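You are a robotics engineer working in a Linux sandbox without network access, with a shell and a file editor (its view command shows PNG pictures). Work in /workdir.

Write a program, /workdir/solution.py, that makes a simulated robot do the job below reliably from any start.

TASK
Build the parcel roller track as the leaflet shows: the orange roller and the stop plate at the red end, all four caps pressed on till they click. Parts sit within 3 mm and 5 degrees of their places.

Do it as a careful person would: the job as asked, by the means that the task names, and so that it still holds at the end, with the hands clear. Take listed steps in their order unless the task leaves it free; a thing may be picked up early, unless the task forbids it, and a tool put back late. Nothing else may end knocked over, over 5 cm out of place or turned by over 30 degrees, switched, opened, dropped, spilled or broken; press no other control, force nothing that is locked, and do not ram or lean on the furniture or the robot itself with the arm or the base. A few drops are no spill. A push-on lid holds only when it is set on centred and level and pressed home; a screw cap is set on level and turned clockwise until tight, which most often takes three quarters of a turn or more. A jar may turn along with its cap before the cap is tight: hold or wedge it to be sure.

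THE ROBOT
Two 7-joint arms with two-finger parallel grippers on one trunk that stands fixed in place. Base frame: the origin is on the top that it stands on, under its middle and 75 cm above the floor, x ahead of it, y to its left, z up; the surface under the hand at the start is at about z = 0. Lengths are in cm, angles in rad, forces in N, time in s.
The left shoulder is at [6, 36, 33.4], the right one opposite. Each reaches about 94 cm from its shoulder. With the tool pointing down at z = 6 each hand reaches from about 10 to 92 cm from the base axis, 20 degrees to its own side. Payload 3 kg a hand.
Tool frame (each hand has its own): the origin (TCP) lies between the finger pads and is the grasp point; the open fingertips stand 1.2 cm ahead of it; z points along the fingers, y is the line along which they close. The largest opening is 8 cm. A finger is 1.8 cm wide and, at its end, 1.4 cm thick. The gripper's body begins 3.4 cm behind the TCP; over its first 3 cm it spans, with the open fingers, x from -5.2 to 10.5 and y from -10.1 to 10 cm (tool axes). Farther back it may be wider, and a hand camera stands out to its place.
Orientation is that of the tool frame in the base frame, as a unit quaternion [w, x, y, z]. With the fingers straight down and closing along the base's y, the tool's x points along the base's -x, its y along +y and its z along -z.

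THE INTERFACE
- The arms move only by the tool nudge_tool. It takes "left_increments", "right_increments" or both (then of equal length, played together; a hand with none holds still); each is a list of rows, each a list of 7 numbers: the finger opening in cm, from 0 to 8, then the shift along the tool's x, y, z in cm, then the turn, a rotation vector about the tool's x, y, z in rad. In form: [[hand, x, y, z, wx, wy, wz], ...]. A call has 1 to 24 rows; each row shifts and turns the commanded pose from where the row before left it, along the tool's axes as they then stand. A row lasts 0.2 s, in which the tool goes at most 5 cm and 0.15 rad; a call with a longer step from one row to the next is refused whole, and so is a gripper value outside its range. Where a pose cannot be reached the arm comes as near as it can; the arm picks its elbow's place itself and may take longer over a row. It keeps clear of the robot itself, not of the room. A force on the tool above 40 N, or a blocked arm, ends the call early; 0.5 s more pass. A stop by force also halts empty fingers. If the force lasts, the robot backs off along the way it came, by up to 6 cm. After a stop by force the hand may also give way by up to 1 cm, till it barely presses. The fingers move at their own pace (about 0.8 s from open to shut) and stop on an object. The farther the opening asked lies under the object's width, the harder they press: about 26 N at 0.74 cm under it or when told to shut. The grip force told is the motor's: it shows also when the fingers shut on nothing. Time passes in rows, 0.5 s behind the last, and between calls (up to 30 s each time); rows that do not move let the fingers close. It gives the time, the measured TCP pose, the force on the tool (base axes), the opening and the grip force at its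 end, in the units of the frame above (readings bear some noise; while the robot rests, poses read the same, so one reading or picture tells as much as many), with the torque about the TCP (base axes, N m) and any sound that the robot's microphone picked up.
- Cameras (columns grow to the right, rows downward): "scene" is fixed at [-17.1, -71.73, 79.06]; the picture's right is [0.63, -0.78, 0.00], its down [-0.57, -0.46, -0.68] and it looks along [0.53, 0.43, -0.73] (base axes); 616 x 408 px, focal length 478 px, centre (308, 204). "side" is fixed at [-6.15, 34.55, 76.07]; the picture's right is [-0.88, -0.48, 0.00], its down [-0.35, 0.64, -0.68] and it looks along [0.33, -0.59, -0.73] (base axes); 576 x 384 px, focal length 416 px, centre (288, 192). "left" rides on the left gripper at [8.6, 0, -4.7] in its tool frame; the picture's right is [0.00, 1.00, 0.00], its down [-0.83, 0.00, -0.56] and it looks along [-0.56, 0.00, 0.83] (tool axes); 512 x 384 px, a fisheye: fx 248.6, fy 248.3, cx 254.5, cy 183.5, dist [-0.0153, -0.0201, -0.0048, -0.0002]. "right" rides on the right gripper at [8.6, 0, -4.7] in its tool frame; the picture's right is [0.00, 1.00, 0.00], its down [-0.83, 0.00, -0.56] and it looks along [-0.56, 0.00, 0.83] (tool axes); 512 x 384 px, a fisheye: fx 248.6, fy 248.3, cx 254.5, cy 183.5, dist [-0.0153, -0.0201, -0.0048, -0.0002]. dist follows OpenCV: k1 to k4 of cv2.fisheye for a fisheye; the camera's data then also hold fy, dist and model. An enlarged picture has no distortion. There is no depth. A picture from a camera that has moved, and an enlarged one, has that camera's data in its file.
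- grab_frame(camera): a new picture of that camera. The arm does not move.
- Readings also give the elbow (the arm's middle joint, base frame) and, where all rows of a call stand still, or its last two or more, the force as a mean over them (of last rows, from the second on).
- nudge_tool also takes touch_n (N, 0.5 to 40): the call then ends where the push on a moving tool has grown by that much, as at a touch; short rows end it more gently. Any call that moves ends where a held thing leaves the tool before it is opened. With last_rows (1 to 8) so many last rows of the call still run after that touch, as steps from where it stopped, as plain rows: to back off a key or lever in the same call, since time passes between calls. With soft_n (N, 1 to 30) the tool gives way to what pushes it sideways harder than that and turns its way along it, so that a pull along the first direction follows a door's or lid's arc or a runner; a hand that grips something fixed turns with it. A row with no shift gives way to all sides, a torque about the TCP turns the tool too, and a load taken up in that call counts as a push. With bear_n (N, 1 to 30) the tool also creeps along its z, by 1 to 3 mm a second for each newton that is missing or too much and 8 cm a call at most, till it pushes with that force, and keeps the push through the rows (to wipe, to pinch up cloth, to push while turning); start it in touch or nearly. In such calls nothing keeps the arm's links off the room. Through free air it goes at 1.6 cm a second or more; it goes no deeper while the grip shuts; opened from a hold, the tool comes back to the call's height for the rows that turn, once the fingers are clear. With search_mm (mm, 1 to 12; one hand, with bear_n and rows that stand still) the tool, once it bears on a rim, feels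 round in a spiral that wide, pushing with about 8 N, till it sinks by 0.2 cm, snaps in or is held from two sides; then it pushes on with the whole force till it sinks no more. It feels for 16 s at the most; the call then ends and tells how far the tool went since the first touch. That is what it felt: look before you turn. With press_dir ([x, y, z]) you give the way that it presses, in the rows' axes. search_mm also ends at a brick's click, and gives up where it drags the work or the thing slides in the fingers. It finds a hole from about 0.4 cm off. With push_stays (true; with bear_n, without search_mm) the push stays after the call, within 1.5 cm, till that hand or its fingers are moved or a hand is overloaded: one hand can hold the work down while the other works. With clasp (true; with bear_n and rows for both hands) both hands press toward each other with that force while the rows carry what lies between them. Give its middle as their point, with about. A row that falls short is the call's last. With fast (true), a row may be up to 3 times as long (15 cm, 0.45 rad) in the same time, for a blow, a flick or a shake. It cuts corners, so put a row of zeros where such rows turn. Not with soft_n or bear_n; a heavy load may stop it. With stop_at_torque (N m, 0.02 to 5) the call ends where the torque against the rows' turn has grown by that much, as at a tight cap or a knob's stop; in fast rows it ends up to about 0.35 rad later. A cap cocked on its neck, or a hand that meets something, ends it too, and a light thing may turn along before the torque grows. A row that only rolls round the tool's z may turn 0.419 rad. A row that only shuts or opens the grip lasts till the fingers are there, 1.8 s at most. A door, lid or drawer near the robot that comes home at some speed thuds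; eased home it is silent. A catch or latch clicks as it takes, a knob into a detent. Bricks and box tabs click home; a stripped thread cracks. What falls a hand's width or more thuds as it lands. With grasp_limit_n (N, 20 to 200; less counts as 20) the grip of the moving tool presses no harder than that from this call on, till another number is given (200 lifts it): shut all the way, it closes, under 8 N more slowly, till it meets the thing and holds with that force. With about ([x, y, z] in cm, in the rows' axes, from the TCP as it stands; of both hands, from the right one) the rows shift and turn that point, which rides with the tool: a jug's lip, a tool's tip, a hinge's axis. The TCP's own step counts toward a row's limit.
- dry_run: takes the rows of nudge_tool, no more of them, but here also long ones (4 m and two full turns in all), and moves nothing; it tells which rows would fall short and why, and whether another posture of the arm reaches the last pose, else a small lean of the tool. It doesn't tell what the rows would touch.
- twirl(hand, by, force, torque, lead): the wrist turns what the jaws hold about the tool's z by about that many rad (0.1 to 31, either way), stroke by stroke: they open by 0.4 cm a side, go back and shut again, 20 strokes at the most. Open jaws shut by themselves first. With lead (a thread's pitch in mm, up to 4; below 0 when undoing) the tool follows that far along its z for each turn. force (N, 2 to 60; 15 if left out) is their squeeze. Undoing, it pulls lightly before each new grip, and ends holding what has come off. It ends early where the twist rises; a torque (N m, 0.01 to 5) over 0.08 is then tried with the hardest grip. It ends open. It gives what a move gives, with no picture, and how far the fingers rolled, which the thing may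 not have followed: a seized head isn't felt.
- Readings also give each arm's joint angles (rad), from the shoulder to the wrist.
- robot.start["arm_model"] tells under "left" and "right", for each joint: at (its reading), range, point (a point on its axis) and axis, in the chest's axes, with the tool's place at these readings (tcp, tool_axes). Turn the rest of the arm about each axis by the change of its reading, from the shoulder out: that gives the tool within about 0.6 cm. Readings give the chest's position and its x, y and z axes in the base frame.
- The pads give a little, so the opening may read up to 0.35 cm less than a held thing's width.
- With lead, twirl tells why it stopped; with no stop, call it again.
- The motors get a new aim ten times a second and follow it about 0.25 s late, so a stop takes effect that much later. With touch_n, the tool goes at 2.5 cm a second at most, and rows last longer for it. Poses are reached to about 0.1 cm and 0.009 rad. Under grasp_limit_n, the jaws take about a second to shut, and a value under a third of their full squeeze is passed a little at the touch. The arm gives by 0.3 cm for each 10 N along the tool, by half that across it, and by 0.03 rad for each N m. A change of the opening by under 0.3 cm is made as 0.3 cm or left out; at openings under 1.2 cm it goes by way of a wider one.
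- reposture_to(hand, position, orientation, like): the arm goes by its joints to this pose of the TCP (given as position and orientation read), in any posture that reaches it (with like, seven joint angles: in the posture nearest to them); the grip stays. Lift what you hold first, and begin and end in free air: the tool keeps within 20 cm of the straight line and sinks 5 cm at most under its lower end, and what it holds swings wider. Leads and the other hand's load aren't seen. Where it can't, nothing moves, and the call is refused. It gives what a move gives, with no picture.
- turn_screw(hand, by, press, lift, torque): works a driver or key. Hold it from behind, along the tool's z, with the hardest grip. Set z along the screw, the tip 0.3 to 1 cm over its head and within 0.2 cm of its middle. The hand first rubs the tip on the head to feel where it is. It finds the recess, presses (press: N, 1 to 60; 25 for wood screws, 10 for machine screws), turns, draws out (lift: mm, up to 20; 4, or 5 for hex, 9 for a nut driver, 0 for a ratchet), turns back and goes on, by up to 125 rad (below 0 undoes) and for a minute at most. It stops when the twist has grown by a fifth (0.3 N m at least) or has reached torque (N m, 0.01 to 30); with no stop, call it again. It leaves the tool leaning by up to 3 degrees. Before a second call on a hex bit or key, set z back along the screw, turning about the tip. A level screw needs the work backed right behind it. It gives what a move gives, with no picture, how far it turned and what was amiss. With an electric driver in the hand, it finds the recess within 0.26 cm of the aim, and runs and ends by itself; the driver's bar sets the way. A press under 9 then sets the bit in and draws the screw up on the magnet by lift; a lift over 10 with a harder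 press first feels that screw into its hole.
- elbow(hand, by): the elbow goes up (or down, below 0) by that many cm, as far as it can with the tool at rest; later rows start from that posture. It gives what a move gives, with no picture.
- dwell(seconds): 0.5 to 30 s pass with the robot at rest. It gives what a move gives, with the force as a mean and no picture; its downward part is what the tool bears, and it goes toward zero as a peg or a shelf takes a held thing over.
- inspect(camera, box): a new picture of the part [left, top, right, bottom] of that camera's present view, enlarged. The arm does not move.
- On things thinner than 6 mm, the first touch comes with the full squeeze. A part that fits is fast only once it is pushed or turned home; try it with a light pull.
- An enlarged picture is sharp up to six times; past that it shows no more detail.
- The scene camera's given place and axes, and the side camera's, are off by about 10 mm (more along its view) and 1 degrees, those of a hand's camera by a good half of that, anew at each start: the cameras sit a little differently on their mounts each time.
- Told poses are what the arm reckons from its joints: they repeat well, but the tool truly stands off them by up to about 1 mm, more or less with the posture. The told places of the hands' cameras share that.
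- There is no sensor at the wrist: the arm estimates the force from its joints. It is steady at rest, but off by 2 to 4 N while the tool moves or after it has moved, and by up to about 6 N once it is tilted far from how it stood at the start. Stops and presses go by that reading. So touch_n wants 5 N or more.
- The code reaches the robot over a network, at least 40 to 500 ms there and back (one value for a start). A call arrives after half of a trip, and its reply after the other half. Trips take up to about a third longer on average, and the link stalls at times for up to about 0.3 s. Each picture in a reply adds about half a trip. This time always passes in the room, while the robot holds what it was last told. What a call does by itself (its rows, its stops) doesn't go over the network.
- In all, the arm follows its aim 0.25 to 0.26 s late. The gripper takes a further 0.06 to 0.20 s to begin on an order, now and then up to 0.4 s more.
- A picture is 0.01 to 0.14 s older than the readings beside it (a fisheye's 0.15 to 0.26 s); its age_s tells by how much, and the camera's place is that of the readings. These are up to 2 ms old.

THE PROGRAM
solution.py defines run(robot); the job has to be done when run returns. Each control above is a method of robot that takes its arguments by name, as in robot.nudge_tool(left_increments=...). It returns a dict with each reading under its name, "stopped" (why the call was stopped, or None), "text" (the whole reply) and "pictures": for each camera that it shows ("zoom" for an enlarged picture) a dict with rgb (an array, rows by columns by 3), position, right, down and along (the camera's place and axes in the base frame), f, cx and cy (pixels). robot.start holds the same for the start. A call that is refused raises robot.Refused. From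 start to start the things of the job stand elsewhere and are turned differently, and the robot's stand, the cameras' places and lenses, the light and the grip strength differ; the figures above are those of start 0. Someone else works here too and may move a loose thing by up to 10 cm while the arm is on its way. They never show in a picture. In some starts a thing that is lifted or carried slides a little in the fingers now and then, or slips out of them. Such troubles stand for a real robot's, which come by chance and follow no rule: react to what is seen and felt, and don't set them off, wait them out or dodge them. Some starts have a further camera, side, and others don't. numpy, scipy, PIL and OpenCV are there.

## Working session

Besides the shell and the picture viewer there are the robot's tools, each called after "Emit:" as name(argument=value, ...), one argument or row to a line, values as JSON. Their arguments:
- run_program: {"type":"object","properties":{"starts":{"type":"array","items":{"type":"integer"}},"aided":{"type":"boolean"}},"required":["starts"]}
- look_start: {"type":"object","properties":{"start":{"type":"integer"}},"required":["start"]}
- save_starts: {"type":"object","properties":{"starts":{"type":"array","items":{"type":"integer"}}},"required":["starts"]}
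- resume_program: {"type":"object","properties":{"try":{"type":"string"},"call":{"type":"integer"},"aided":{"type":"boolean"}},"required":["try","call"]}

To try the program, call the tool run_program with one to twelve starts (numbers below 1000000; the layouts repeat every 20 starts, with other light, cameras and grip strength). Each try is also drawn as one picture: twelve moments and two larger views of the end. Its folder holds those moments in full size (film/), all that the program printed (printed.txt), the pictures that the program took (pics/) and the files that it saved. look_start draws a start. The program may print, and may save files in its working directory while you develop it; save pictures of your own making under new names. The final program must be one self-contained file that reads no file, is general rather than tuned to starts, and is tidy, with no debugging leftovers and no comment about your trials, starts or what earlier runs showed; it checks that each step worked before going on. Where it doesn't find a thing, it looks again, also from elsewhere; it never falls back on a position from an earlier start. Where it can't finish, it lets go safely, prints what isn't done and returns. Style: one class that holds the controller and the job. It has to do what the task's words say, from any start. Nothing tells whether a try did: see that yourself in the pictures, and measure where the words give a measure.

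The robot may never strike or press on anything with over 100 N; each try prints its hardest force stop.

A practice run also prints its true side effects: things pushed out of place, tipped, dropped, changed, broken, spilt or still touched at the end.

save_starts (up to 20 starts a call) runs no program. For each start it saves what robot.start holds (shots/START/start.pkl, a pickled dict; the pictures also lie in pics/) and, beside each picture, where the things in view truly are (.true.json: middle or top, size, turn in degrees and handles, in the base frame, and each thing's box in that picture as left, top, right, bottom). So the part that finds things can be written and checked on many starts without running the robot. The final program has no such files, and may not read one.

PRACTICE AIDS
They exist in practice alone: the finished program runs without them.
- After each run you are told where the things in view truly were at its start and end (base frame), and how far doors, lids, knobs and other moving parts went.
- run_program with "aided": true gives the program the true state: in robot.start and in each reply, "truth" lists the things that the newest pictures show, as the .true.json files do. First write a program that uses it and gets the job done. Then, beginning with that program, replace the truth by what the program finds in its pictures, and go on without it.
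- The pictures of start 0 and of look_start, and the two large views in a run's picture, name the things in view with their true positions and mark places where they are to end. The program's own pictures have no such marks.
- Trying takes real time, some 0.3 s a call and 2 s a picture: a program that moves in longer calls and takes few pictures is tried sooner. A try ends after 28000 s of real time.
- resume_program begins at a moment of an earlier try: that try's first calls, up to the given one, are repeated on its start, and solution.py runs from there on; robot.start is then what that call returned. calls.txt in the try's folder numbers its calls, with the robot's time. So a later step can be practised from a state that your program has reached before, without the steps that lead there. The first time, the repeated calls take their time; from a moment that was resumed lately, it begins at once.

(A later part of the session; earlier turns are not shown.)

```bash
cd /workdir && cat src/d_job.py | sed -n 900,1230p
```

```text
        for touch in (9, 12, 15):
            legs = [(0.6, 0.4)] * int(self.height_over(seat) > 1) + [(-0.1, 0.15)]
            if self.lower(seat, *legs, touch=touch) or self.height_over(seat) < 0.6:
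                break
            self.locate_held()
        return self.height_over(seat) < entry - 0.6

    def slot_in(self, seat):
        """Lowers the aligned part into its slots; tells whether it got there."""
        entry = self.held.kind.entry
        stop = self.release_height(seat, entry - 0.3)
        legs = (max(stop, 0.5), 0.3), (stop or -0.15, 0.15)
        if not self.lower(seat, *legs) and max(stop + 0.2, 0.6) < self.height_over(seat) < 1.1:
            self.lower(seat, *legs, touch=14)       # it rests on the bevels of the slots
        self.locate_held()
        return self.ends_over(seat).max() < min(max(stop + 0.4, 0.6), entry - 0.15)

    def bear_down(self, force, steps=(REST,) * 4):
        self.nudge(steps, bear_n=force, press_dir=list(map(float, -self.hand[2, :3])))

    def clicked(self):
        return bool(self.sounds) and self.sounds[-1] != "pop"

    def put_on_pin(self, seat):
        """Sets the held cap on its pin and presses, if the fingers have room to follow it."""
        self.sounds.clear()
        stop = self.release_height(seat, 0.7)
        for touch in (6, 8):
            if self.lower(seat, (stop, 0.2), touch=touch) or self.height_over(seat) < 0.8:
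                break
        if self.height_over(seat) > 0.85:
            return False
        for force in (14, 22):
            if stop == 0 and not self.clicked():
                self.bear_down(force)
        return True

    def press_from_above(self, part_kind, goal):
        """Presses on a part in its seat with the shut finger tips; tells how high it stands."""
        self.set_jaws(0)
        slope = self.hand[2, 0]
        tip = np.array([-0.9 * np.sign(slope) * (abs(slope) > 0.1), self.arm.aside, FINGER_TIP])
        top = apply(goal, part_kind.top)
        contact = shift(*(top - apply(self.hand, tip))) @ self.hand
        self.move((raised(contact, 3.5), 1.5))
        self.move((raised(contact, 0.8), 0.3), (raised(contact, -0.6), 0.15), touch_n=7)
        for force in (18, 26, 34) if part_kind is CAP else ():
            self.bear_down(force)
            if self.clicked():
                break
        height = apply(self.hand, tip)[2] - top[2]
        self.move((raised(self.hand, 2), 0.8), (raised(self.hand, 4), 2.0))
        return height

    def let_go(self):
        """Opens as far as there is room, and lifts the hand away."""
        fingers, obstacles = self.fingers_at(self.hand), self.obstacles(self.held, floor=-9)
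        rooms = [room for room in (1.5, 1.0) if all(
            crowding(gripper(raised(fingers, height), self.opening + room), obstacles, 0.5, 0.3) < BLOCKED
            for height in (0, 2, 4))]
        self.arm.held = None
        self.set_jaws(self.opening + max(rooms, default=LET_GO))
        self.move((raised(self.hand, 2.5), 0.8), (raised(self.hand, 5), 2.0))

    def beside(self, pose, distance):
        """The pose shifted along its fingers' line, first toward the middle of the track."""
        inward = np.sign(pose[:3, 1] @ (place_of(self.bed.pose) - place_of(pose))) or 1.0
        way = np.r_[pose[:2, 1], 0] * inward * distance
        return [shift(*way) @ pose, shift(*-way) @ pose]

    def seated(self, part, goal):
        """Looks from two places whether a part sits in its seat, and feels for it if in doubt."""
        window = AHEAD if part.kind in LONG else WIDE
        views, start = [self.look(window)], self.hand
        for pose in self.beside(raised(start, 2), 7):
            if self.free_for(pose):
                self.move((pose, 3.0))
                views.append(self.look(window))
                break
        others = self.visible_things(part)
        home, astray = (fit(views, [thing(part.shape, goal)], others, np.repeat(sizes, 3))
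                        for sizes in ((0.05, 0.004), (0.5, 0.07)))
        found = astray if astray.merit > home.merit + 0.08 * abs(home.merit) + 3 else home
        if found.support > 0.7 and misfit(part.kind, found.pose, goal).max() < 0.3:
            return True
        self.move((start, 3.0))
        return abs(self.press_from_above(part.kind, goal)) < 0.3

    def lookout(self, over):
        """A pose near the one over a seat from which the held part does not hide the pin."""
        if self.held.kind is CAP:
            return shift(*-1.8 * over[:2, 0] / np.linalg.norm(over[:2, 0])) @ over
        return self.beside(over, 2.2)[0] if self.held.kind in LONG else over

    def draw_out(self, seat, height):
        """Lifts the held part off its seat, its low end first so that it does not jam."""
        legs = [(self.hand_for(seat, level), 0.3) for level in (self.ends_over(seat).max(), height)]
        if self.held.kind not in LONG:
            self.move(*legs)
        elif not self.move(*legs, touch_n=12):
            raise RuntimeError("the part has jammed on a pin")

    def place(self, goal):
        """Carries the held part to its seat and leaves it there."""
        part, long = self.held, self.held.kind in LONG
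        insert = self.put_on_pin if part.kind is CAP else self.thread if long else self.slot_in
        guides = [item for item in self.built() if item.kind is RAIL and insert == self.slot_in]
        seat = inverse(self.bed.pose) @ goal
        over = part.kind.entry + 1.3
        self.travel(self.lookout(raised(goal @ self.arm.planned.hold, over)))
        lengthwise = 0.0
        for sideways in (0, 0, 0.1, -0.1, 0, 0.2, -0.2):
            views = self.locate_held()
            if part.kind is CAP:
                views.append(self.close_up(apply(self.bed.pose @ seat, [(0, 0, -0.8), (0, 0, 0.4)])))
            self.frame = self.locate_track(views, guides)
            aim = seat @ shift(lengthwise, sideways)
            self.align(aim, part.kind.entry + 0.45)
            if insert(aim):
                break
            rear, front = self.ends_over(aim)
            if guides and abs(front - rear) > 0.2 and max(front, rear) > part.kind.entry - 0.8:
                lengthwise += 0.12 * np.sign(rear - front)      # away from the end that caught
            elif not guides and sideways:
                lengthwise = -lengthwise or 0.12
            self.draw_out(aim, over)
            if part.kind is CAP:
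                self.move((self.lookout(self.hand), 1.0))
        else:
            raise RuntimeError("the part does not go into its seat")
        if part.kind is not RAMP:
            self.arm.aside += 0.4 * ((inverse(self.hand) @ self.fingers_at(self.hand))[1, 3] - self.arm.aside)
        self.let_go()
        part.pose = goal = self.frame @ seat
        if part.kind is CAP and not self.clicked():
            self.press_from_above(CAP, goal)
        if not self.seated(part, goal) or (part.kind is CAP and not self.clicked()):
            raise RuntimeError("the part is not in its seat")

    def press_home(self, part, goal):
        """Presses on a part that has dropped into its seat; tells whether it is home then."""
        grips = [grip for grip in part.kind.grips if np.allclose(grip.take, grip.hold)]
        ways = [way for arm, grip in product(self.arms, cheapest(grips, 12))
                for way in self.ways_to_put(arm, [part], [goal], grip)]
        for way in cheapest(ways, 12):
            above = shift(*(apply(goal, part.kind.top) + 5 * UP - place_of(way.hand))) @ way.hand
            self.use(way.arm)
            if self.has_way_to(above):
                self.travel(above)
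                self.sounds.clear()
                self.frame = self.bed.pose
                return abs(self.press_from_above(part.kind, goal)) < 0.3
        return False

    def set_down(self, pose):
        """Leaves the held part at a pose outside its seat."""
        part, self.frame = self.held, np.eye(4)
        self.travel(self.hand_for(pose, 4))
        with suppress(RuntimeError):
            self.locate_held()
        self.check_grip(self.arm.planned)
        self.align(pose, 2)
        self.lower(pose, (0.5, 0.3), (-0.2, 0.15), touch=6)
        self.let_go()
        part.pose, part.stray = pose, False
        if pose[2, 2] < 0.99 or part.origin[2, 2] < 0.99:
            self.forget(part)
        elif not among(part, self.parts):
            self.parts.append(part)

    def push_aside(self, part):
        """Pushes a part that lies too near another thing to be taken; tells whether it did."""
        obstacles, ways = self.obstacles(part), []
        caps = [cap for cap in self.loose(CAP) if cap is not part]
        for direction, distance, starts in drags(part, self.bed.pose) if part.kind is CAP else pushes(part):
            track = [thing(part.shape, shift(*share * distance * direction) @ part.pose)
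                     for share in (1 / 3, 2 / 3, 1)]
            if crowding(track, self.visible_things(part, *caps) + self.room, 0.3, -0.2) >= BLOCKED:
                continue
            with supposing(part, track[-1].pose):
                cost = min(3, crowding([part], caps)) - 0.5 * distance      # a cap gives way
                cost += 12 * (not self.usable_grips(part, part.kind.grips + part.kind.spare_grips))
            for start in starts:
                end = shift(*(distance + RUN_UP) * direction) @ start
                crowded = (crowding(whole_hand(start, 0), [part, *obstacles])
                           + crowding(whole_hand(end, 0), obstacles))
                ways += [Record(cost=cost + crowded + strain(arm, start), arm=arm, start=start, end=end)
                         for arm in self.arms if crowded < BLOCKED]
        for way in cheapest(ways, 12):
            above = raised(way.start, 6)
            self.use(way.arm)
            self.arm.jaws = 0.0
            if self.has_way_to(above) and self.in_reach([above, way.start, way.end]):
                self.travel(above)
                self.move((raised(way.start, 2), 1.0), (way.start, 0.3), touch_n=10)
                if gap(self.hand, way.start)[0] < 0.5 and part.kind is CAP:
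                    self.bear_down(7)
                    self.bear_down(7, steps_along([way.start, *way_between(way.start, way.end, 0.3)]))
                elif gap(self.hand, way.start)[0] < 0.5:
                    self.move((way.end, 0.3), touch_n=12)
                self.move((raised(self.hand, 6), 1.5))
                self.forget(part)
                return True
        return False

    def put_away(self):
        """Sets the held part down where it came from or on a free spot, if it can."""
        part, arm = self.held, self.arm
        if not self.move((raised(self.hand, 2), 0.6), touch_n=14):
            return
        self.raise_elbow()
        for poses in [[part.origin], *islice(self.spots_for(part), 3)]:
            for way in self.ways_to_put(arm, [part], poses, arm.planned):
                if self.has_way_to(raised(way.hand, 4)):
                    self.set_down(way.pose)
                    return

    def lower_here(self):
        """Lets the held part down on what is under it."""
        self.move((raised(self.hand, self.board_level - lowest(self.held)), 0.4), touch_n=7)
        self.let_go()

    def recover(self):
        """Empties the hands after a mishap, and lifts the working one clear."""
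        self.in_doubt = True
        for arm in self.arms:
            if arm.held is not None:
                with suppress(RuntimeError):
                    self.use(arm)
                self.arm = arm
                for way_to_empty in (self.put_away, self.lower_here):
                    with suppress(RuntimeError):
                        if arm.held is not None:
                            self.set_jaws(0)
                            self.check_grip(arm.planned)
                            way_to_empty()
                arm.held = None
        if self.arm.jaws == 0:
            self.set_jaws(self.opening + LET_GO)
        self.move((raised(self.hand, 4), 1.0), touch_n=20)

    # ---- the steps

    def attempt(self, step):
        """Works toward a step; returns the part if it is in its seat afterwards."""
        goal = self.bed.pose @ step.seat
        parts = self.loose(step.kind)
        if not parts:
            raise RuntimeError("the part was not found")
        strays = [part for part in parts if part.stray
                  and crowding([part], self.visible_things(part), 0.4, 0.3) >= BLOCKED]
        for part in strays:
            off = min((misfit(part.kind, part.pose @ twin, goal) for twin in part.kind.twins), key=max)
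            if max(off[:2]) < 0.45 and off[2] < 1.2 and part.pose[2, 2] > 0.9:
                if (max(off) < 0.25 and part.kind is not CAP) or self.press_home(part, goal):
                    return part
        plan = (strays and self.plan_for(strays, goal)) or self.plan_for(parts, goal)
        if plan is None:
            if any(map(self.push_aside, strays or parts)):
                return None
            for part in strays or parts:
                self.forget(part)
            raise RuntimeError("there is no way to take the part")
        part = plan.take.part
        try:
            if not self.pick(plan.take):
                return None
            if plan.meeting is not None:
                self.hand_over(plan)
            if gap(plan.put.pose, goal)[0] > 0.1:
                return self.set_down(plan.put.pose)
            self.place(plan.put.pose)
            return part
        except RuntimeError:
            self.forget(part)
            raise

    def do_step(self, step):
        """Tries a step until it is done, or until an earlier one turns out to be undone."""
        vain_searches = 0
        for _ in range(12):
            try:
                self.raise_elbow()
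                if self.in_doubt or not self.loose(step.kind):
                    self.survey()
                if self.open_steps()[0] is not step:
                    return
                vain_searches = 0 if self.loose(step.kind) else vain_searches + 1
                if vain_searches > 3:
                    break
                step.part = self.attempt(step)
                if step.part is not None:
                    step.part.pose = self.bed.pose @ step.seat
                    return
            except (RuntimeError, self.robot.Refused) as trouble:
                print(f"{step.kind.name}: {trouble}")
                self.recover()
        raise RuntimeError(f"a {step.kind.name} could not be put in its place")

    def open_steps(self):
        return [step for step in self.steps if step.part is None]

    def build(self):
        try:
            self.set_up()
            for _ in range(2 * len(self.steps)):
                self.do_step(self.open_steps()[0])
                if not self.open_steps():
                    self.survey()
                if not self.open_steps():
                    break
        except (RuntimeError, self.robot.Refused) as trouble:
            print("Stopped:", trouble)
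        for arm in self.arms:
            with suppress(RuntimeError, self.robot.Refused):
                self.arm = arm
                self.park()
        if self.steps and not self.open_steps():
            print("The track is built.")
        else:
            print("Not done:", ", ".join(step.kind.name for step in self.open_steps()) or "all steps")


def run(robot):
    TrackBuilder(robot).build()
```

```bash
cd /workdir && ls runs | tail -20; ls runs/062* | head -40
```

```text
054_start107
055_start107
056_start107
057_start107
058_start107
059_start107
060_start107
061_start86
062_start87
062_start88
062_start89
062_start90
062_start91
062_start92
062_start93
062_start94
062_start95
062_start96
062_start97
062_start98
runs/062_start87:
calls.txt
film.png
printed.txt
solution.py

runs/062_start88:
calls.txt
film.png
printed.txt
solution.py

runs/062_start89:
calls.txt
film.png
printed.txt
solution.py

runs/062_start90:
calls.txt
film.png
printed.txt
solution.py

runs/062_start91:
calls.txt
film.png
printed.txt
solution.py

runs/062_start92:
calls.txt
film.png
printed.txt
solution.py

runs/062_start93:
calls.txt
film.png
printed.txt
```

```bash
cd /workdir && cat runs/062_start87/printed.txt; wc -l runs/062_start87/calls.txt; grep -n "bear_n" runs/062_start87/calls.txt | cut -c1-260 | tail -30
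```

```text
ramp: the part slipped in the fingers
cap: 34 is not a number from 1 to 30
The track is built.
821 runs/062_start87/calls.txt
```

```bash
cd /workdir && cat runs/062_start93/printed.txt; wc -l runs/062_start93/calls.txt; head -5 runs/062_start93/calls.txt | cut -c1-250; cat probe.py; cat src/z_dev.py; cat mkr.py
```

```text
ramp: the part lies badly in the fingers
guide bar: the part is not between the fingers
The track is built.
674 runs/062_start93/calls.txt
1 2.7 s nudge_tool
2 7.8 s nudge_tool
3 8.0 s dry_run
4 11.6 s nudge_tool
5 12.8 s dwell
def run(robot):
    print("\n".join(l for l in robot.start["text"].splitlines() if not l.startswith(("left", "chest"))))


# ---- development wrapper
import sys as _sys, pickle as _pk, time as _tm, traceback as _tb
_B=[None]; _TR=[None]
def _f(a,n=2): return '['+' '.join(('%.'+str(n)+'f')%x for x in np.ravel(a))+']'
def _ang(T):
    a=Rotation.from_matrix((T@turn("y",180))[:3,:3]).as_euler("ZYX",degrees=True); return a
def _ps(T): return _f(place_of(T))+_f(_ang(T),0)
def _truth(item):
    T=_TR[0]
    if not T or not hasattr(item,'kind'): return ''
    key={'rail':'rail','guide bar':'bar','blue roller':'blue','orange roller':'orange','stop plate':'stop','ramp':'ramp','cap':'cap'}[item.kind.name]
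    T=[t for t in T if key in t['name'] and 'yaw' in t and 'tilt' in t]
    if not T: return ' T none'
    t=min(T,key=lambda t:np.linalg.norm(t['centre']-place_of(item.pose)))
    return ' T%s y%s t%s'%(t['centre'],t['yaw'],t['tilt'])
class _Robot:
    def __init__(s,r): s.r=r; s.start=r.start; s.Refused=r.Refused; s.n=0; s.rec=[('start',{},{a:b for a,b in r.start.items() if a not in('pictures','truth')})]
    def __getattr__(s,name):
        def call(**k):
            s.n+=1
            try: out=getattr(s.r,name)(**k)
            except s.Refused as e: print('  #%d REFUSED'%s.n,name,str(e)[:200]); s.rec.append((name,k,str(e))); raise
            s.rec.append((name,k,{a:b for a,b in out.items() if a not in('pictures','truth')})); s.last=out
            if out.get('truth'): T=out['truth']; _TR[0]=T['things'] if isinstance(T,dict) else T
            if name=='dry_run':
                if 'every row is in reach' not in out['text']: print('  #%d dry'%s.n,out['text'][:260].replace('\n',' '))
            elif name not in('grab_frame','inspect','dwell'):
                ex=[l for l in out['text'].split('\n') if not l.startswith(('left','right_','right joints','chest','clock','stops so far'))]
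                ex=' '.join(ex).replace('the force on the tool changed by as much as was asked','TOUCH').split('; the commanded')[0]
                arm=_B[0].arm; d=arm.side; p=_B[0].pose_of.__func__(Record(reading=out),arm)
                print('  #%d %.0fs %s%s F%s op%.2f J%s %s'%(s.n,out['clock'],d[0].upper(),_ps(p),_f(out[d+'_contact_force'],0),out[d+'_opening'],_f(out[d+'_joint angles'],1),ex[:300]))
            return out
        return call
def _wrap(name,after):
    f=getattr(TrackBuilder,name,None)
    if f is None: return
    def g(s,*a,**k):
        t=_tm.process_time(); _FITS.clear()
        try: r=f(s,*a,**k)
        except RuntimeError as e:
            if not getattr(e,'told',0): print('!!',name,'#%d'%s.robot.n,e,' '.join(_FITS[-6:])); e.told=1
            raise
        m=after(s,r,*a)
        if m is not None: print(name,m,'(%.1fs)'%(_tm.process_time()-t) if _tm.process_time()-t>1.5 else '')
        return r
    setattr(TrackBuilder,name,g)
_FITS=[]; _LAST=['']; _fit=fit
def fit(*a,**k):
    r=_fit(*a,**k); _LAST[0]='%.2f/%d'%(r.support,r.merit); _FITS.append(_LAST[0]); return r
def _pp(p): return '%s%s y%.1f t%.1f'%(p.kind.name if hasattr(p,'kind') else '',_f(place_of(p.pose)),heading(p.pose),np.degrees(np.arccos(np.clip(p.pose[2,2],-1,1))))
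def _plan(s,r,*a): return 'NONE' if r is None else '%s %s cost %.1f take%s put%s hold%s'%(r.take.arm.side,_pp(r.take.part),r.cost,_ps(r.take.hand),_ps(r.put.hand),_ps(r.take.grip.hold))+(' meet%s %s'%(_ps(r.meeting@r.take.grip.hold),_ps(r.meeting@r.taking)) if r.meeting is not None else '')
_wrap('calibrate_on',lambda s,r,*a:' '.join(_FITS[-6:])+_pp(Record(pose=r[0]))+' mount'+_f(step_of(s.arm.mount),3))
_wrap('set_up',lambda s,r,*a:'missing %s leaflet '%[k.name for k in KINDS if s.missing(k)]+(_pp(s.leaflet) if s.leaflet else 'NONE')+'; '+'; '.join(_pp(p) for p in s.parts))
_wrap('survey',lambda s,r,*a:'missing %s open %d'%([k.name for k in KINDS if s.missing(k)],len(s.open_steps())))
_wrap('forget',lambda s,r,p:_sys._getframe(2).f_code.co_name+' '+_pp(p)+' '+_LAST[0]); _wrap('push_aside',lambda s,r,*a:str(r)); _wrap('press_home',lambda s,r,*a:str(r))
_wrap('find_fallen',lambda s,r,v,k,*a:'%s %s %s'%(k.name,r,_pp(s.parts[-1])+_truth(s.parts[-1]) if r else ''))
_wrap('locate_track',lambda s,r,*a:' '.join(_FITS)+' '+_pp(Record(pose=r)))
_wrap('locate_held',lambda s,r,*a:' '.join(_FITS[-3:])+' '+_pp(s.held)+' slid'+_f(place_of(s.arm.planned.hold@s.arm.grip))+_f(np.degrees(step_of(s.arm.planned.hold@s.arm.grip)[3:]),1)+_truth(s.held))
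_wrap('workable_plan',_plan); _wrap('plan_handover',_plan)
_wrap('pick',lambda s,r,p:'%s %s %s'%(r,' '.join(_FITS),_truth(p.part)))
for _n in ('thread','slot_in'): _wrap(_n,lambda s,r,seat,*a:'%s h%s'%(r,_f(s.ends_over(seat))))
_wrap('press_from_above',lambda s,r,*a:'h%.2f %s'%(r,s.sounds))
_wrap('put_on_pin',lambda s,r,seat,*a:'%s h%.2f %s'%(r,s.height_over(seat),s.sounds))
_wrap('seated',lambda s,r,p,seat,*a:'%s %s %s%s'%(r,' '.join(_FITS),_pp(p),_truth(p)))
for _n in ('travel','align','place','do_step','set_down','recover','hand_over','attempt','put_away','close_on'): _wrap(_n,lambda *a:None)
_SNAP=[]; _look=TrackBuilder.look
def look(s,*a,**k):
    a=[list(x) for x in a]; v=_look(s,*a,**k); a=a[0] if a else None; out=s.robot.last; A=s.arm
    _SNAP.append(dict(n=s.robot.n,why=_sys._getframe(1).f_code.co_name,pic={c:b for c,b in list(out['pictures'].values())[0].items() if c!='rgb'},box=a,hand=s.hand,opening=s.opening,mount=A.mount,white=A.white,offset=A.offset,side=A.side,
        bed=None if s.bed is None else s.bed.pose.copy(),leaflet=None if s.leaflet is None else s.leaflet.pose.copy(),grip=None if A.grip is None else A.grip.copy(),
        parts=[(p.kind.name,p.pose.copy(),'held' if p is s.held else 'placed' if any(p is t.part for t in s.steps) else 'loose') for p in s.parts],stands=[(k.name,t.pose.copy()) for t in s.stands for k in KINDS if k.stand is t.shape],truth=[(t['name'],list(t['centre']),t.get('yaw'),t.get('tilt')) for t in _TR[0] or [] if 'centre' in t]))
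    return v
TrackBuilder.look=look
def _scenario(b): b.build()
#SCENARIO
def run(robot):
    real=_sys.stdout; _sys.stdout=open('log.txt','w',buffering=1); R=_Robot(robot); b=TrackBuilder(R); _B[0]=b; t=_tm.time()
    try: _scenario(b)
    except Exception: _tb.print_exc(file=_sys.stdout)
    print('cpu %.0f real %.0f'%(_tm.process_time(),_tm.time()-t))
    _pk.dump(_SNAP,open('snap.pkl','wb'))
    _pk.dump([(n,k,o if isinstance(o,str) else {a:b for a,b in o.items() if a!='pictures'}) for n,k,o in R.rec],open('calls.pkl','wb'))
    _sys.stdout=real
    print('done',sum(s.part is not None for s in b.steps),'/15',*[l[3:60].strip()+';' for l in open('log.txt') if l.startswith(('!!','Stop','Trace'))][:8])
"""mkr.py RUN CALL : dev build that takes over the state of that run at that call (hands empty or holding)."""
exec(open('/workdir/ob.py').read())
import subprocess
run,call=sys.argv[1],int(sys.argv[2]); S=snaps(run); L=[s for n,s in S.items() if n<=call]; s=L[-1]
C=pickle.load(open(f'runs/{run}/calls.pkl','rb'))
ease=next(o for n,k,o in C if n=='nudge_tool' and not isinstance(o,str) and abs(o['left_position'][1]-66)<1)
arms={d:[(x['mount'].tolist(),[y for y in S.values() if y['side']==d][-1]['offset'].tolist(),list(map(float,x['white'])),list(map(float,ease[d+'_joint angles']))) for x in L if x['side']==d][-1] for d in('left','right')}
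left=[x for x in S.values() if x['side']=='left']
st=dict(bed=s['bed'].tolist(),leaflet=s['leaflet'].tolist(),stands=[(k,p.tolist()) for k,p in s['stands']],parts=[(k,p.tolist(),t) for k,p,t in s['parts']],arms=arms,
  first=[(k,p.tolist()) for k,p,t in next(x for x in S.values() if len(x['parts'])>10)['parts']],fish={d:pickle.load(open('shots/0/start.pkl','rb'))['pictures'][d].keys() and 0 for d in('left','right')})
code='''
ST=%r
def _scenario(b):
    A=np.array; KN={k.name:k for k in KINDS}
    def set_up():
        b.bed=thing(BED.shape,A(ST['bed'])); b.leaflet=thing(LEAFLET_ROOM,A(ST['leaflet'])); b.steps=steps_of_leaflet(-1)
        b.stands=[thing(KN[k].stand,A(p)) for k,p in ST['stands']]
        b.parts=[thing(KN[k].shape,A(p),kind=KN[k]) for k,p in ST['first']]; b.mark_out_spots()
        b.parts=[thing(KN[k].shape,A(p),kind=KN[k],stray=False,state=t) for k,p,t in ST['parts'] if t!='held' and not(t=='loose' and p[2][3]>5)]
        for p in b.parts:
            if p.state=='placed': min([t for t in b.steps if t.kind is p.kind],key=lambda t:np.linalg.norm(place_of(b.bed.pose@t.seat)-place_of(p.pose))).part=p
        for arm in b.arms:
            m,o,w,e=ST['arms'][arm.side]; arm.mount,arm.offset,arm.white,arm.at_ease=A(m),A(o),A(w),e
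        b.right.jaws=b.opening; b.in_doubt=True
    b.set_up=set_up; b.build()
_R0=_Robot.__init__
def _init(s,r):
    _R0(s,r); s.start=dict(r.start); s.start['pictures']={d:r.grab_frame(camera=d)['pictures'][d] for d in('left','right')}
    s.start.setdefault('arm_model',%r)
_Robot.__init__=_init
'''%(st,{d:{'point':[list(map(float,p)) for p in C[0][2]['arm_model'][d]['point']]} for d in('left','right')})
subprocess.run('./mk.sh',shell=True); t=open('solution.py').read().replace('#SCENARIO',code); open('solution.py','w').write(t)
```

```bash
cd /workdir && grep -n -i -v -E " (nudge_tool|dry_run|dwell|inspect|grab_frame)$" runs/062_start87/calls.txt | head -40; awk '$1>560' runs/062_start87/calls.txt | awk '{printf "%s:%s:%s ", $1,$2,substr($4,1,3)} END{print ""}'
```

```text
561:945.5:nud 562:947.6:nud 563:948.8:dwe 564:949.0:ins 565:949.4:dry 566:950.9:nud 567:952.1:dwe 568:952.3:ins 569:954.1:dry 570:957.9:nud 571:958.6:dry 572:958.8:dry 573:959.5:dry 574:959.9:dry 575:965.4:nud 576:966.6:dwe 577:966.8:ins 578:969.4:nud 579:972.3:nud 580:973.4:nud 581:975.3:nud 582:975.8:dry 583:980.9:nud 584:982.1:dwe 585:982.5:ins 586:982.9:ins 587:983.1:ins 588:985.4:nud 589:988.0:nud 590:989.2:dwe 591:989.4:ins 592:989.8:ins 593:990.1:ins 594:993.1:nud 595:994.8:nud 596:996.9:nud 597:998.1:dwe 598:998.3:ins 599:998.6:dry 600:1000.1:nud 601:1001.3:dwe 602:1001.5:ins 603:1003.6:dry 604:1004.0:dry 605:1008.9:nud 606:1010.0:dwe 607:1010.2:ins 608:1012.9:nud 609:1015.6:nud 610:1016.7:nud 611:1018.6:nud 612:1019.0:dry 613:1024.1:nud 614:1025.3:dwe 615:1025.5:ins 616:1026.0:ins 617:1026.2:ins 618:1028.6:nud 619:1029.7:nud 620:1032.4:nud 621:1033.6:dwe 622:1033.8:ins 623:1034.2:ins 624:1034.5:ins 625:1037.5:nud 626:1038.6:nud 627:1040.7:nud 628:1041.8:dwe 629:1042.0:ins 630:1042.3:dry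 631:1043.8:nud 632:1045.0:dwe 633:1045.2:ins 634:1051.5:dry 635:1056.8:nud 636:1057.3:dry 637:1057.6:dry 638:1058.2:dry 639:1058.3:dry 640:1058.9:dry 641:1059.1:dry 642:1059.5:dry 643:1059.8:dry 644:1063.7:nud 645:1064.9:dwe 646:1065.1:ins 647:1067.1:nud 648:1069.9:nud 649:1071.1:nud 650:1073.0:nud 651:1073.2:dry 652:1076.8:nud 653:1077.9:dwe 654:1078.1:ins 655:1078.5:ins 656:1079.0:ins 657:1081.1:nud 658:1083.4:nud 659:1084.7:nud 660:1086.8:nud 661:1088.1:nud 662:1089.2:nud 663:1093.1:nud 664:1094.6:nud 665:1096.5:nud 666:1097.7:dwe 667:1097.9:ins 668:1098.2:dry 669:1099.7:nud 670:1100.9:dwe 671:1101.2:ins 672:1106.5:dry 673:1106.8:dry 674:1110.3:nud 675:1111.5:dwe 676:1111.7:ins 677:1113.8:nud 678:1116.5:nud 679:1117.8:nud 680:1119.6:nud 681:1120.1:dry 682:1124.4:nud 683:1125.6:dwe 684:1125.8:ins 685:1126.2:ins 686:1126.6:ins 687:1128.8:nud 688:1131.4:nud 689:1132.9:nud 690:1134.4:nud 691:1136.4:nud 692:1138.4:nud 693:1139.6:dwe 694:1139.8:ins 695:1140.1:dry 696:1141.6:nud 697:1142.8:dwe 698:1143.0:ins 699:1145.4:dry 700:1145.8:dry 701:1150.5:nud 702:1151.7:dwe 703:1151.9:ins 704:1153.9:nud 705:1156.6:nud 706:1157.7:nud 707:1159.6:nud 708:1159.9:dry 709:1164.2:nud 710:1165.5:dwe 711:1165.7:ins 712:1166.0:ins 713:1166.5:ins 714:1168.7:nud 715:1171.3:nud 716:1172.8:nud 717:1174.3:nud 718:1175.8:nud 719:1177.9:nud 720:1179.1:dwe 721:1179.3:ins 722:1179.6:dry 723:1181.1:nud 724:1182.3:dwe 725:1182.5:ins 726:1182.9:dry 727:1185.8:nud 728:1187.0:dwe 729:1187.2:gra 730:1187.6:dry 731:1190.5:nud 732:1191.6:dwe 733:1191.8:gra 734:1192.2:dry 735:1195.1:nud 736:1196.3:dwe 737:1196.5:gra 738:1200.0:dry 739:1200.3:dry 740:1206.0:nud 741:1207.2:dwe 742:1207.4:ins 743:1207.9:dry 744:1208.5:dry 745:1213.8:nud 746:1215.0:dwe 747:1215.2:ins 748:1215.5:dry 749:1215.8:dry 750:1217.9:nud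 751:1219.1:dwe 752:1219.3:ins 753:1229.5:dry 754:1229.8:dry 755:1232.6:nud 756:1233.8:dwe 757:1234.0:ins 758:1236.1:nud 759:1238.8:nud 760:1239.9:nud 761:1241.8:nud 762:1242.1:dry 763:1246.4:nud 764:1247.6:dwe 765:1247.8:ins 766:1248.2:ins 767:1248.7:ins 768:1250.8:nud 769:1253.4:nud 770:1254.9:nud 771:1256.4:nud 772:1258.0:nud 773:1260.1:nud 774:1261.4:nud 775:1262.5:nud 776:1266.3:nud 777:1267.8:nud 778:1269.3:nud 779:1271.9:nud 780:1274.5:nud 781:1274.8:dry 782:1279.3:nud 783:1280.5:dwe 784:1280.7:gra 785:1281.0:dry 786:1283.9:nud 787:1285.1:dwe 788:1285.3:gra 789:1285.7:dry 790:1288.6:nud 791:1289.8:dwe 792:1290.0:gra 793:1293.1:dry 794:1296.0:nud 795:1296.3:dry 796:1296.7:dry 797:1302.3:nud 798:1304.5:nud 799:1305.9:nud 800:1307.0:nud 801:1311.2:nud 802:1312.7:nud 803:1314.2:nud 804:1316.1:nud 805:1316.4:dry 806:1322.1:nud 807:1324.2:nud 808:1324.5:dry 809:1327.4:nud 810:1328.6:dwe 811:1328.8:gra 812:1329.1:dry 813:1332.0:nud 814:1333.3:dwe 815:1333.5:gra 816:1333.9:dry 817:1336.8:nud 818:1338.0:dwe 819:1338.2:gra 820:1339.1:dry 821:1344.4:nud 
```

View /workdir/runs/062_start87/film.png

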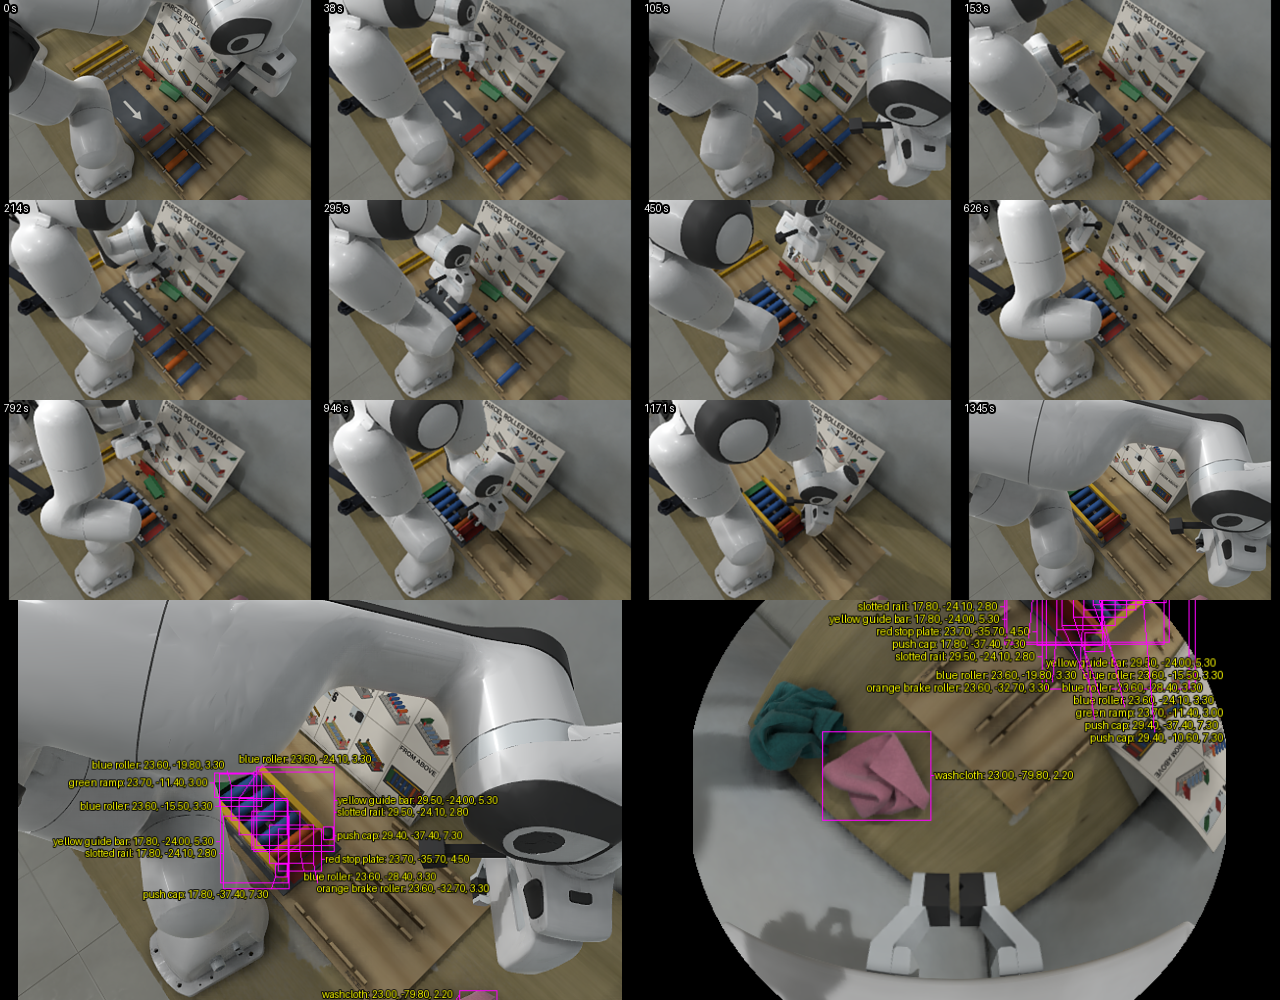

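```bash
cd /workdir && cat > probe2.py <<'EOF'
import numpy as np
from scipy.spatial.transform import Rotation
def show(r):
    print(" | ".join(l for l in r["text"].splitlines() if not l.startswith(("left", "chest","right_elbow","right_joint","right joint"))))
def run(robot):
    r=robot.start; show(r)
    R=Rotation.from_quat(np.roll(r["right_orientation"],-1)).as_matrix(); print(R.round(2))
    g=robot.grab_frame(camera="right")
    T=g.get("truth"); T=T['things'] if isinstance(T,dict) else T
    print([(t['name'],t['centre'],t.get('tilt')) for t in T if 'cap' in t['name']])
    for f in (26,30,30):
        r=robot.nudge_tool(right_increments=[[0,0,0,0,0,0,0]]*4,bear_n=f,press_dir=list(map(float,-R[2,:3]))); show(r)
        if "heard" in r["text"]: break
    up=list(map(float,R[2,:3]))
    r=robot.nudge_tool(right_increments=[[0,*up,0,0,0]]*4); show(r)
EOF
cp probe2.py solution.py
```

```text
(no output)
```

Emit:
resume_program(
  try="062_start87",
  call=778,
  aided=true,
)

```text
start 87: the program ran to its end; ended at 1276 s after 5 calls; force stops 0; side effects: none; picture: runs/063_start87/film.png
truly, at the start (base frame, cm): slotted rail middle [29.8, -4.0, 2.0], turned 0.0 degrees; yellow guide bar middle [29.8, 6.4, 1.7], turned 0.0 degrees; slotted rail middle [29.8, 1.2, 2.0], turned 0.0 degrees; yellow guide bar middle [29.8, 11.6, 1.7], turned 0.0 degrees; blue roller middle [22.4, -45.6, 2.1], turned -90.0 degrees; blue roller middle [22.4, -58.6, 2.1], turned -90.0 degrees; blue roller middle [37.2, -45.6, 2.1], turned -90.0 degrees; blue roller middle [37.2, -52.1, 2.1], turned -90.0 degrees; orange brake roller middle [22.4, -52.1, 2.1], turned -90.0 degrees; red stop plate middle [40.3, -13.5, 3.9], turned 0.0 degrees;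 green ramp middle [41.6, -27.9, 2.2], turned 6.0 degrees; push cap middle [37.5, -9.7, 1.5], turned 93.0 degrees; push cap middle [36.0, -19.3, 1.5], turned -54.0 degrees; push cap middle [34.8, -32.5, 1.5], turned -90.0 degrees; push cap middle [34.8, -38.0, 1.5], turned -90.0 degrees; track leaflet middle [55.2, -24.0, 13.3], turned -90.0 degrees
truly, at the end (base frame, cm): slotted rail middle [17.8, -24.1, 2.8], turned -90.0 degrees; yellow guide bar middle [17.8, -24.0, 5.3], turned 90.0 degrees; slotted rail middle [29.5, -24.1, 2.8], turned -90.0 degrees; yellow guide bar middle [29.5, -24.0, 5.3], turned -90.0 degrees; blue roller middle [23.6, -15.4, 3.3], turned -90.0 degrees; blue roller middle [23.6, -19.8, 3.3], turned -90.0 degrees; blue roller middle [23.6, -28.4, 3.3], turned -90.0 degrees; blue roller middle [23.6, -24.1, 3.3], turned -90.0 degrees; orange brake roller middle [23.6, -32.7, 3.3], turned -90.0 degrees; red stop plate middle [23.7, -35.6, 4.5], turned -90.0 degrees; green ramp middle [23.7, -11.4, 3.0], turned -90.0 degrees; push cap middle [29.5, -37.4, 7.3], turned 63.0 degrees; push cap middle [29.4, -10.6, 7.3], turned 11.0 degrees; push cap middle [17.8, -10.6, 7.3], turned -11.0 degrees; push cap middle [17.9, -37.4, 7.3], turned -47.0 degrees; track bed middle [23.6, -24.0, 4.1], turned -90.0 degrees
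clock: 1269.3 | right_position: [29.6, -10.39, 9.65] | right_orientation: [0.184, 0.684, -0.682, 0.183] | right_contact_force: [-5.0, -2.8, 26.5] | right_mean force: [-4.35, -2.2, 25.16] | right_torque: [0.08, 0.22, -0.1] | right_opening: 0.0 | right_grip_force: 23.3
[[ 0.   -1.   -0.  ]
 [-0.87 -0.   -0.5 ]
 [ 0.5   0.   -0.87]]
[('push cap', [29.4, -37.4, 7.3], 0), ('push cap', [29.5, -10.5, 7.3], 6), ('push cap', [17.8, -10.6, 7.3], 0), ('push cap', [17.8, -37.4, 7.3], 0)]
clock: 1271.1 | right_position: [29.6, -10.38, 9.65] | right_orientation: [0.184, 0.684, -0.682, 0.183] | right_contact_force: [-5.0, -2.7, 26.5] | right_mean force: [-5.0, -2.74, 26.46] | right_torque: [0.07, 0.23, -0.09] | right_opening: 0.0 | right_grip_force: 23.0
clock: 1272.7 | right_position: [29.6, -10.38, 9.64] | right_orientation: [0.184, 0.683, -0.683, 0.183] | right_contact_force: [-1.6, -3.3, 28.9] | right_mean force: [-2.36, -3.26, 28.6] | right_torque: [0.07, 0.18, -0.12] | right_opening: 0.0 | right_grip_force: 23.2
clock: 1274.2 | right_position: [29.58, -10.42, 9.62] | right_orientation: [0.185, 0.683, -0.682, 0.183] | right_contact_force: [-4.5, -6.1, 30.1] | right_mean force: [-3.78, -4.88, 30.19] | right_torque: [0.06, 0.22, -0.08] | right_opening: 0.0 | right_grip_force: 22.8 | heard: snap
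clock: 1275.7 | right_position: [29.5, -10.56, 12.83] | right_orientation: [0.184, 0.684, -0.682, 0.182] | right_contact_force: [-0.5, 0.0, 0.0] | right_torque: [0.01, 0.13, -0.33] | right_opening: 0.0 | right_grip_force: 23.2
```

```bash
cd /workdir && grep -n "def circle" -A5 src/a_geo.py; grep -n "def steps_along" -A8 src/a_geo.py; grep -n "def rows" -A6 src/*.py; grep -n "def steps_of_leaflet" -A22 src/*.py; grep -n "def shift" -A5 src/a_geo.py; grep -n "sounds\|clicked" src/*.py | cut -c1-170
cat > probe2.py <<'EOF'
import numpy as np
from scipy.spatial.transform import Rotation
def show(r):
    print(" | ".join(l for l in r["text"].splitlines() if not l.startswith(("left", "chest","right_elbow","right_joint","right joint","right_orient"))))
def run(robot):
    r=robot.start; show(r)
    R=Rotation.from_quat(np.roll(r["right_orientation"],-1)).as_matrix()
    a=np.arange(8)*np.pi/4
    P=np.r_[[[0,0,0]],np.c_[0.1*np.cos(a),0.1*np.sin(a),0*a],[[0,0,0]]]
    rows=[[0,*map(float,R.T@d),0,0,0] for d in np.diff(P,axis=0)]
    for f in (26,30):
        r=robot.nudge_tool(right_increments=rows,bear_n=f,press_dir=list(map(float,-R[2,:3]))); show(r)
        if "heard" in r["text"]: break
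    up=list(map(float,R[2,:3]))
    r=robot.nudge_tool(right_increments=[[0,*up,0,0,0]]*4); show(r)
EOF
cp probe2.py solution.py
```

```text
137:def circle(radius, sides=24):
138-    angles = 2 * np.pi * (np.arange(sides) + 0.5) / sides
139-    radius = radius * (1 + np.pi ** 2 / (3 * sides ** 2))
140-    return np.c_[radius * np.cos(angles), radius * np.sin(angles)]
141-
142-
89:def steps_along(poses):
90-    return [step_of(inverse(a) @ b) for a, b in zip(poses, poses[1:])]
91-
92-
93-def rows(arm, steps):
94-    """The argument of nudge_tool or dry_run that moves an arm by these steps."""
95-    return {arm.side + "_increments": [[float(arm.jaws), *map(float, step)] for step in steps]}
96-
97-
src/a_geo.py:93:def rows(arm, steps):
src/a_geo.py-94-    """The argument of nudge_tool or dry_run that moves an arm by these steps."""
src/a_geo.py-95-    return {arm.side + "_increments": [[float(arm.jaws), *map(float, step)] for step in steps]}
src/a_geo.py-96-
src/a_geo.py-97-
src/a_geo.py-98-def easiest_yaw(arm, hand):
src/a_geo.py-99-    """The yaw at which the arm's last joint is in the middle of its range."""
src/c_find.py:133:def steps_of_leaflet(near):
src/c_find.py-134-    """Each part and its seat in the bed's frame, in the order of the leaflet.
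src/c_find.py-135-
src/c_find.py-136-    `near` is the sign of the side that lies toward the robot.
src/c_find.py-137-    """
src/c_find.py-138-    rows = near * RAIL_GAP, -near * RAIL_GAP
src/c_find.py-139-    across = turn("z", -90)
src/c_find.py-140-    steps = [(RAIL, shift(0, y, 1.4)) for y in rows]
src/c_find.py-141-    steps += [(ORANGE_ROLLER, shift(SLOTS[5], 0, 1.9) @ across)]
src/c_find.py-142-    steps += [(BLUE_ROLLER, shift(x, 0, 1.9) @ across) for x in SLOTS[4:0:-1]]
src/c_find.py-143-    steps += [(RAMP, shift(SLOTS[0] - 1.1, 0, 1.55) @ across)]
src/c_find.py-144-    steps += [(PLATE, shift(SLOTS[6], 0, 3.1) @ across)]
src/c_find.py-145-    steps += [(BAR, shift(0, y, 3.9)) for y in rows]
src/c_find.py-146-    steps += [(CAP, shift(x, y, 5.85)) for y in rows for x in (PIN_REACH, -PIN_REACH)]
src/c_find.py-147-    return [Record(kind=part, seat=seat, part=None) for part, seat in steps]
src/c_find.py-148-
src/c_find.py-149-
src/c_find.py-150-def misfit(part_kind, pose, goal):
src/c_find.py-151-    """How far the ends of a part are from where they should be, in the goal's axes."""
src/c_find.py-152-    high = part_kind.shape.bounds.corners.max(axis=0)
src/c_find.py-153-    ends = np.outer((-1, 1), (0, 0, high[2]) if part_kind is CAP else (high[0], 0, 0))
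src/c_find.py-154-    return np.abs(apply(inverse(goal) @ pose, ends) - ends).max(axis=0)
src/c_find.py-155-
35:def shift(x=0.0, y=0.0, z=0.0):
36-    pose = np.eye(4)
37-    pose[:3, 3] = x, y, z
38-    return pose
39-
40-
src/d_job.py:89:        self.sounds, self.at_rest = [], True
src/d_job.py:148:                self.sounds += re.findall("snap|click|pop", line)
src/d_job.py:920:    def clicked(self):
src/d_job.py:921:        return bool(self.sounds) and self.sounds[-1] != "pop"
src/d_job.py:925:        self.sounds.clear()
src/d_job.py:933:            if stop == 0 and not self.clicked():
src/d_job.py:948:            if self.clicked():
src/d_job.py:1034:        if part.kind is CAP and not self.clicked():
src/d_job.py:1036:        if not self.seated(part, goal) or (part.kind is CAP and not self.clicked()):
src/d_job.py:1049:                self.sounds.clear()
src/z_dev.py:64:_wrap('press_from_above',lambda s,r,*a:'h%.2f %s'%(r,s.sounds))
src/z_dev.py:65:_wrap('put_on_pin',lambda s,r,seat,*a:'%s h%.2f %s'%(r,s.height_over(seat),s.sounds))
```

Emit:
resume_program(
  try="062_start87",
  call=778,
)

```text
start 87: the program ran to its end; ended at 1276 s after 3 calls; force stops 0; side effects: none; picture: runs/064_start87/film.png
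truly, at the start (base frame, cm): slotted rail middle [29.8, -4.0, 2.0], turned 0.0 degrees; yellow guide bar middle [29.8, 6.4, 1.7], turned 0.0 degrees; slotted rail middle [29.8, 1.2, 2.0], turned 0.0 degrees; yellow guide bar middle [29.8, 11.6, 1.7], turned 0.0 degrees; blue roller middle [22.4, -45.6, 2.1], turned -90.0 degrees; blue roller middle [22.4, -58.6, 2.1], turned -90.0 degrees; blue roller middle [37.2, -45.6, 2.1], turned -90.0 degrees; blue roller middle [37.2, -52.1, 2.1], turned -90.0 degrees; orange brake roller middle [22.4, -52.1, 2.1], turned -90.0 degrees; red stop plate middle [40.3, -13.5, 3.9], turned 0.0 degrees; green ramp middle [41.6, -27.9, 2.2], turned 6.0 degrees; push cap middle [37.5, -9.7, 1.5], turned 93.0 degrees; push cap middle [36.0, -19.3, 1.5], turned -54.0 degrees; push cap middle [34.8, -32.5, 1.5], turned -90.0 degrees; push cap middle [34.8, -38.0, 1.5], turned -90.0 degrees; track leaflet middle [55.2, -24.0, 13.3], turned -90.0 degrees
truly, at the end (base frame, cm): slotted rail middle [17.8, -24.1, 2.8], turned -90.0 degrees; yellow guide bar middle [17.8, -24.0, 5.3], turned 90.0 degrees; slotted rail middle [29.5, -24.1, 2.8], turned -90.0 degrees; yellow guide bar middle [29.5, -24.0, 5.3], turned -90.0 degrees; blue roller middle [23.6, -15.5, 3.3], turned -90.0 degrees; blue roller middle [23.6, -19.8, 3.3], turned -90.0 degrees; blue roller middle [23.6, -28.4, 3.3], turned -90.0 degrees; blue roller middle [23.6, -24.1, 3.3], turned -90.0 degrees; orange brake roller middle [23.6, -32.7, 3.3], turned -90.0 degrees; red stop plate middle [23.7, -35.6, 4.5], turned -90.0 degrees; green ramp middle [23.7, -11.4, 3.0], turned -90.0 degrees; push cap middle [29.5, -37.4, 7.3], turned 63.0 degrees; push cap middle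 [29.4, -10.6, 7.3], turned 11.0 degrees; push cap middle [17.8, -10.6, 7.3], turned -11.0 degrees; push cap middle [17.9, -37.4, 7.3], turned -47.0 degrees; track bed middle [23.6, -24.0, 4.1], turned -90.0 degrees
clock: 1269.3 | right_position: [29.6, -10.39, 9.65] | right_contact_force: [-5.0, -2.8, 26.5] | right_mean force: [-4.35, -2.2, 25.16] | right_torque: [0.08, 0.22, -0.1] | right_opening: 0.0 | right_grip_force: 23.3
clock: 1271.8 | right_position: [29.6, -10.39, 9.65] | right_contact_force: [-2.7, -1.2, 25.1] | right_torque: [0.08, 0.21, -0.1] | right_opening: 0.0 | right_grip_force: 23.0
clock: 1274.5 | right_position: [29.58, -10.42, 9.61] | right_contact_force: [-5.7, -3.8, 29.9] | right_torque: [0.04, 0.23, -0.13] | right_opening: 0.0 | right_grip_force: 23.3 | heard: snap
clock: 1276.0 | right_position: [29.56, -10.53, 12.81] | right_contact_force: [0.1, 0.0, 0.6] | right_torque: [0.11, 0.17, -0.39] | right_opening: 0.0 | right_grip_force: 23.1
```

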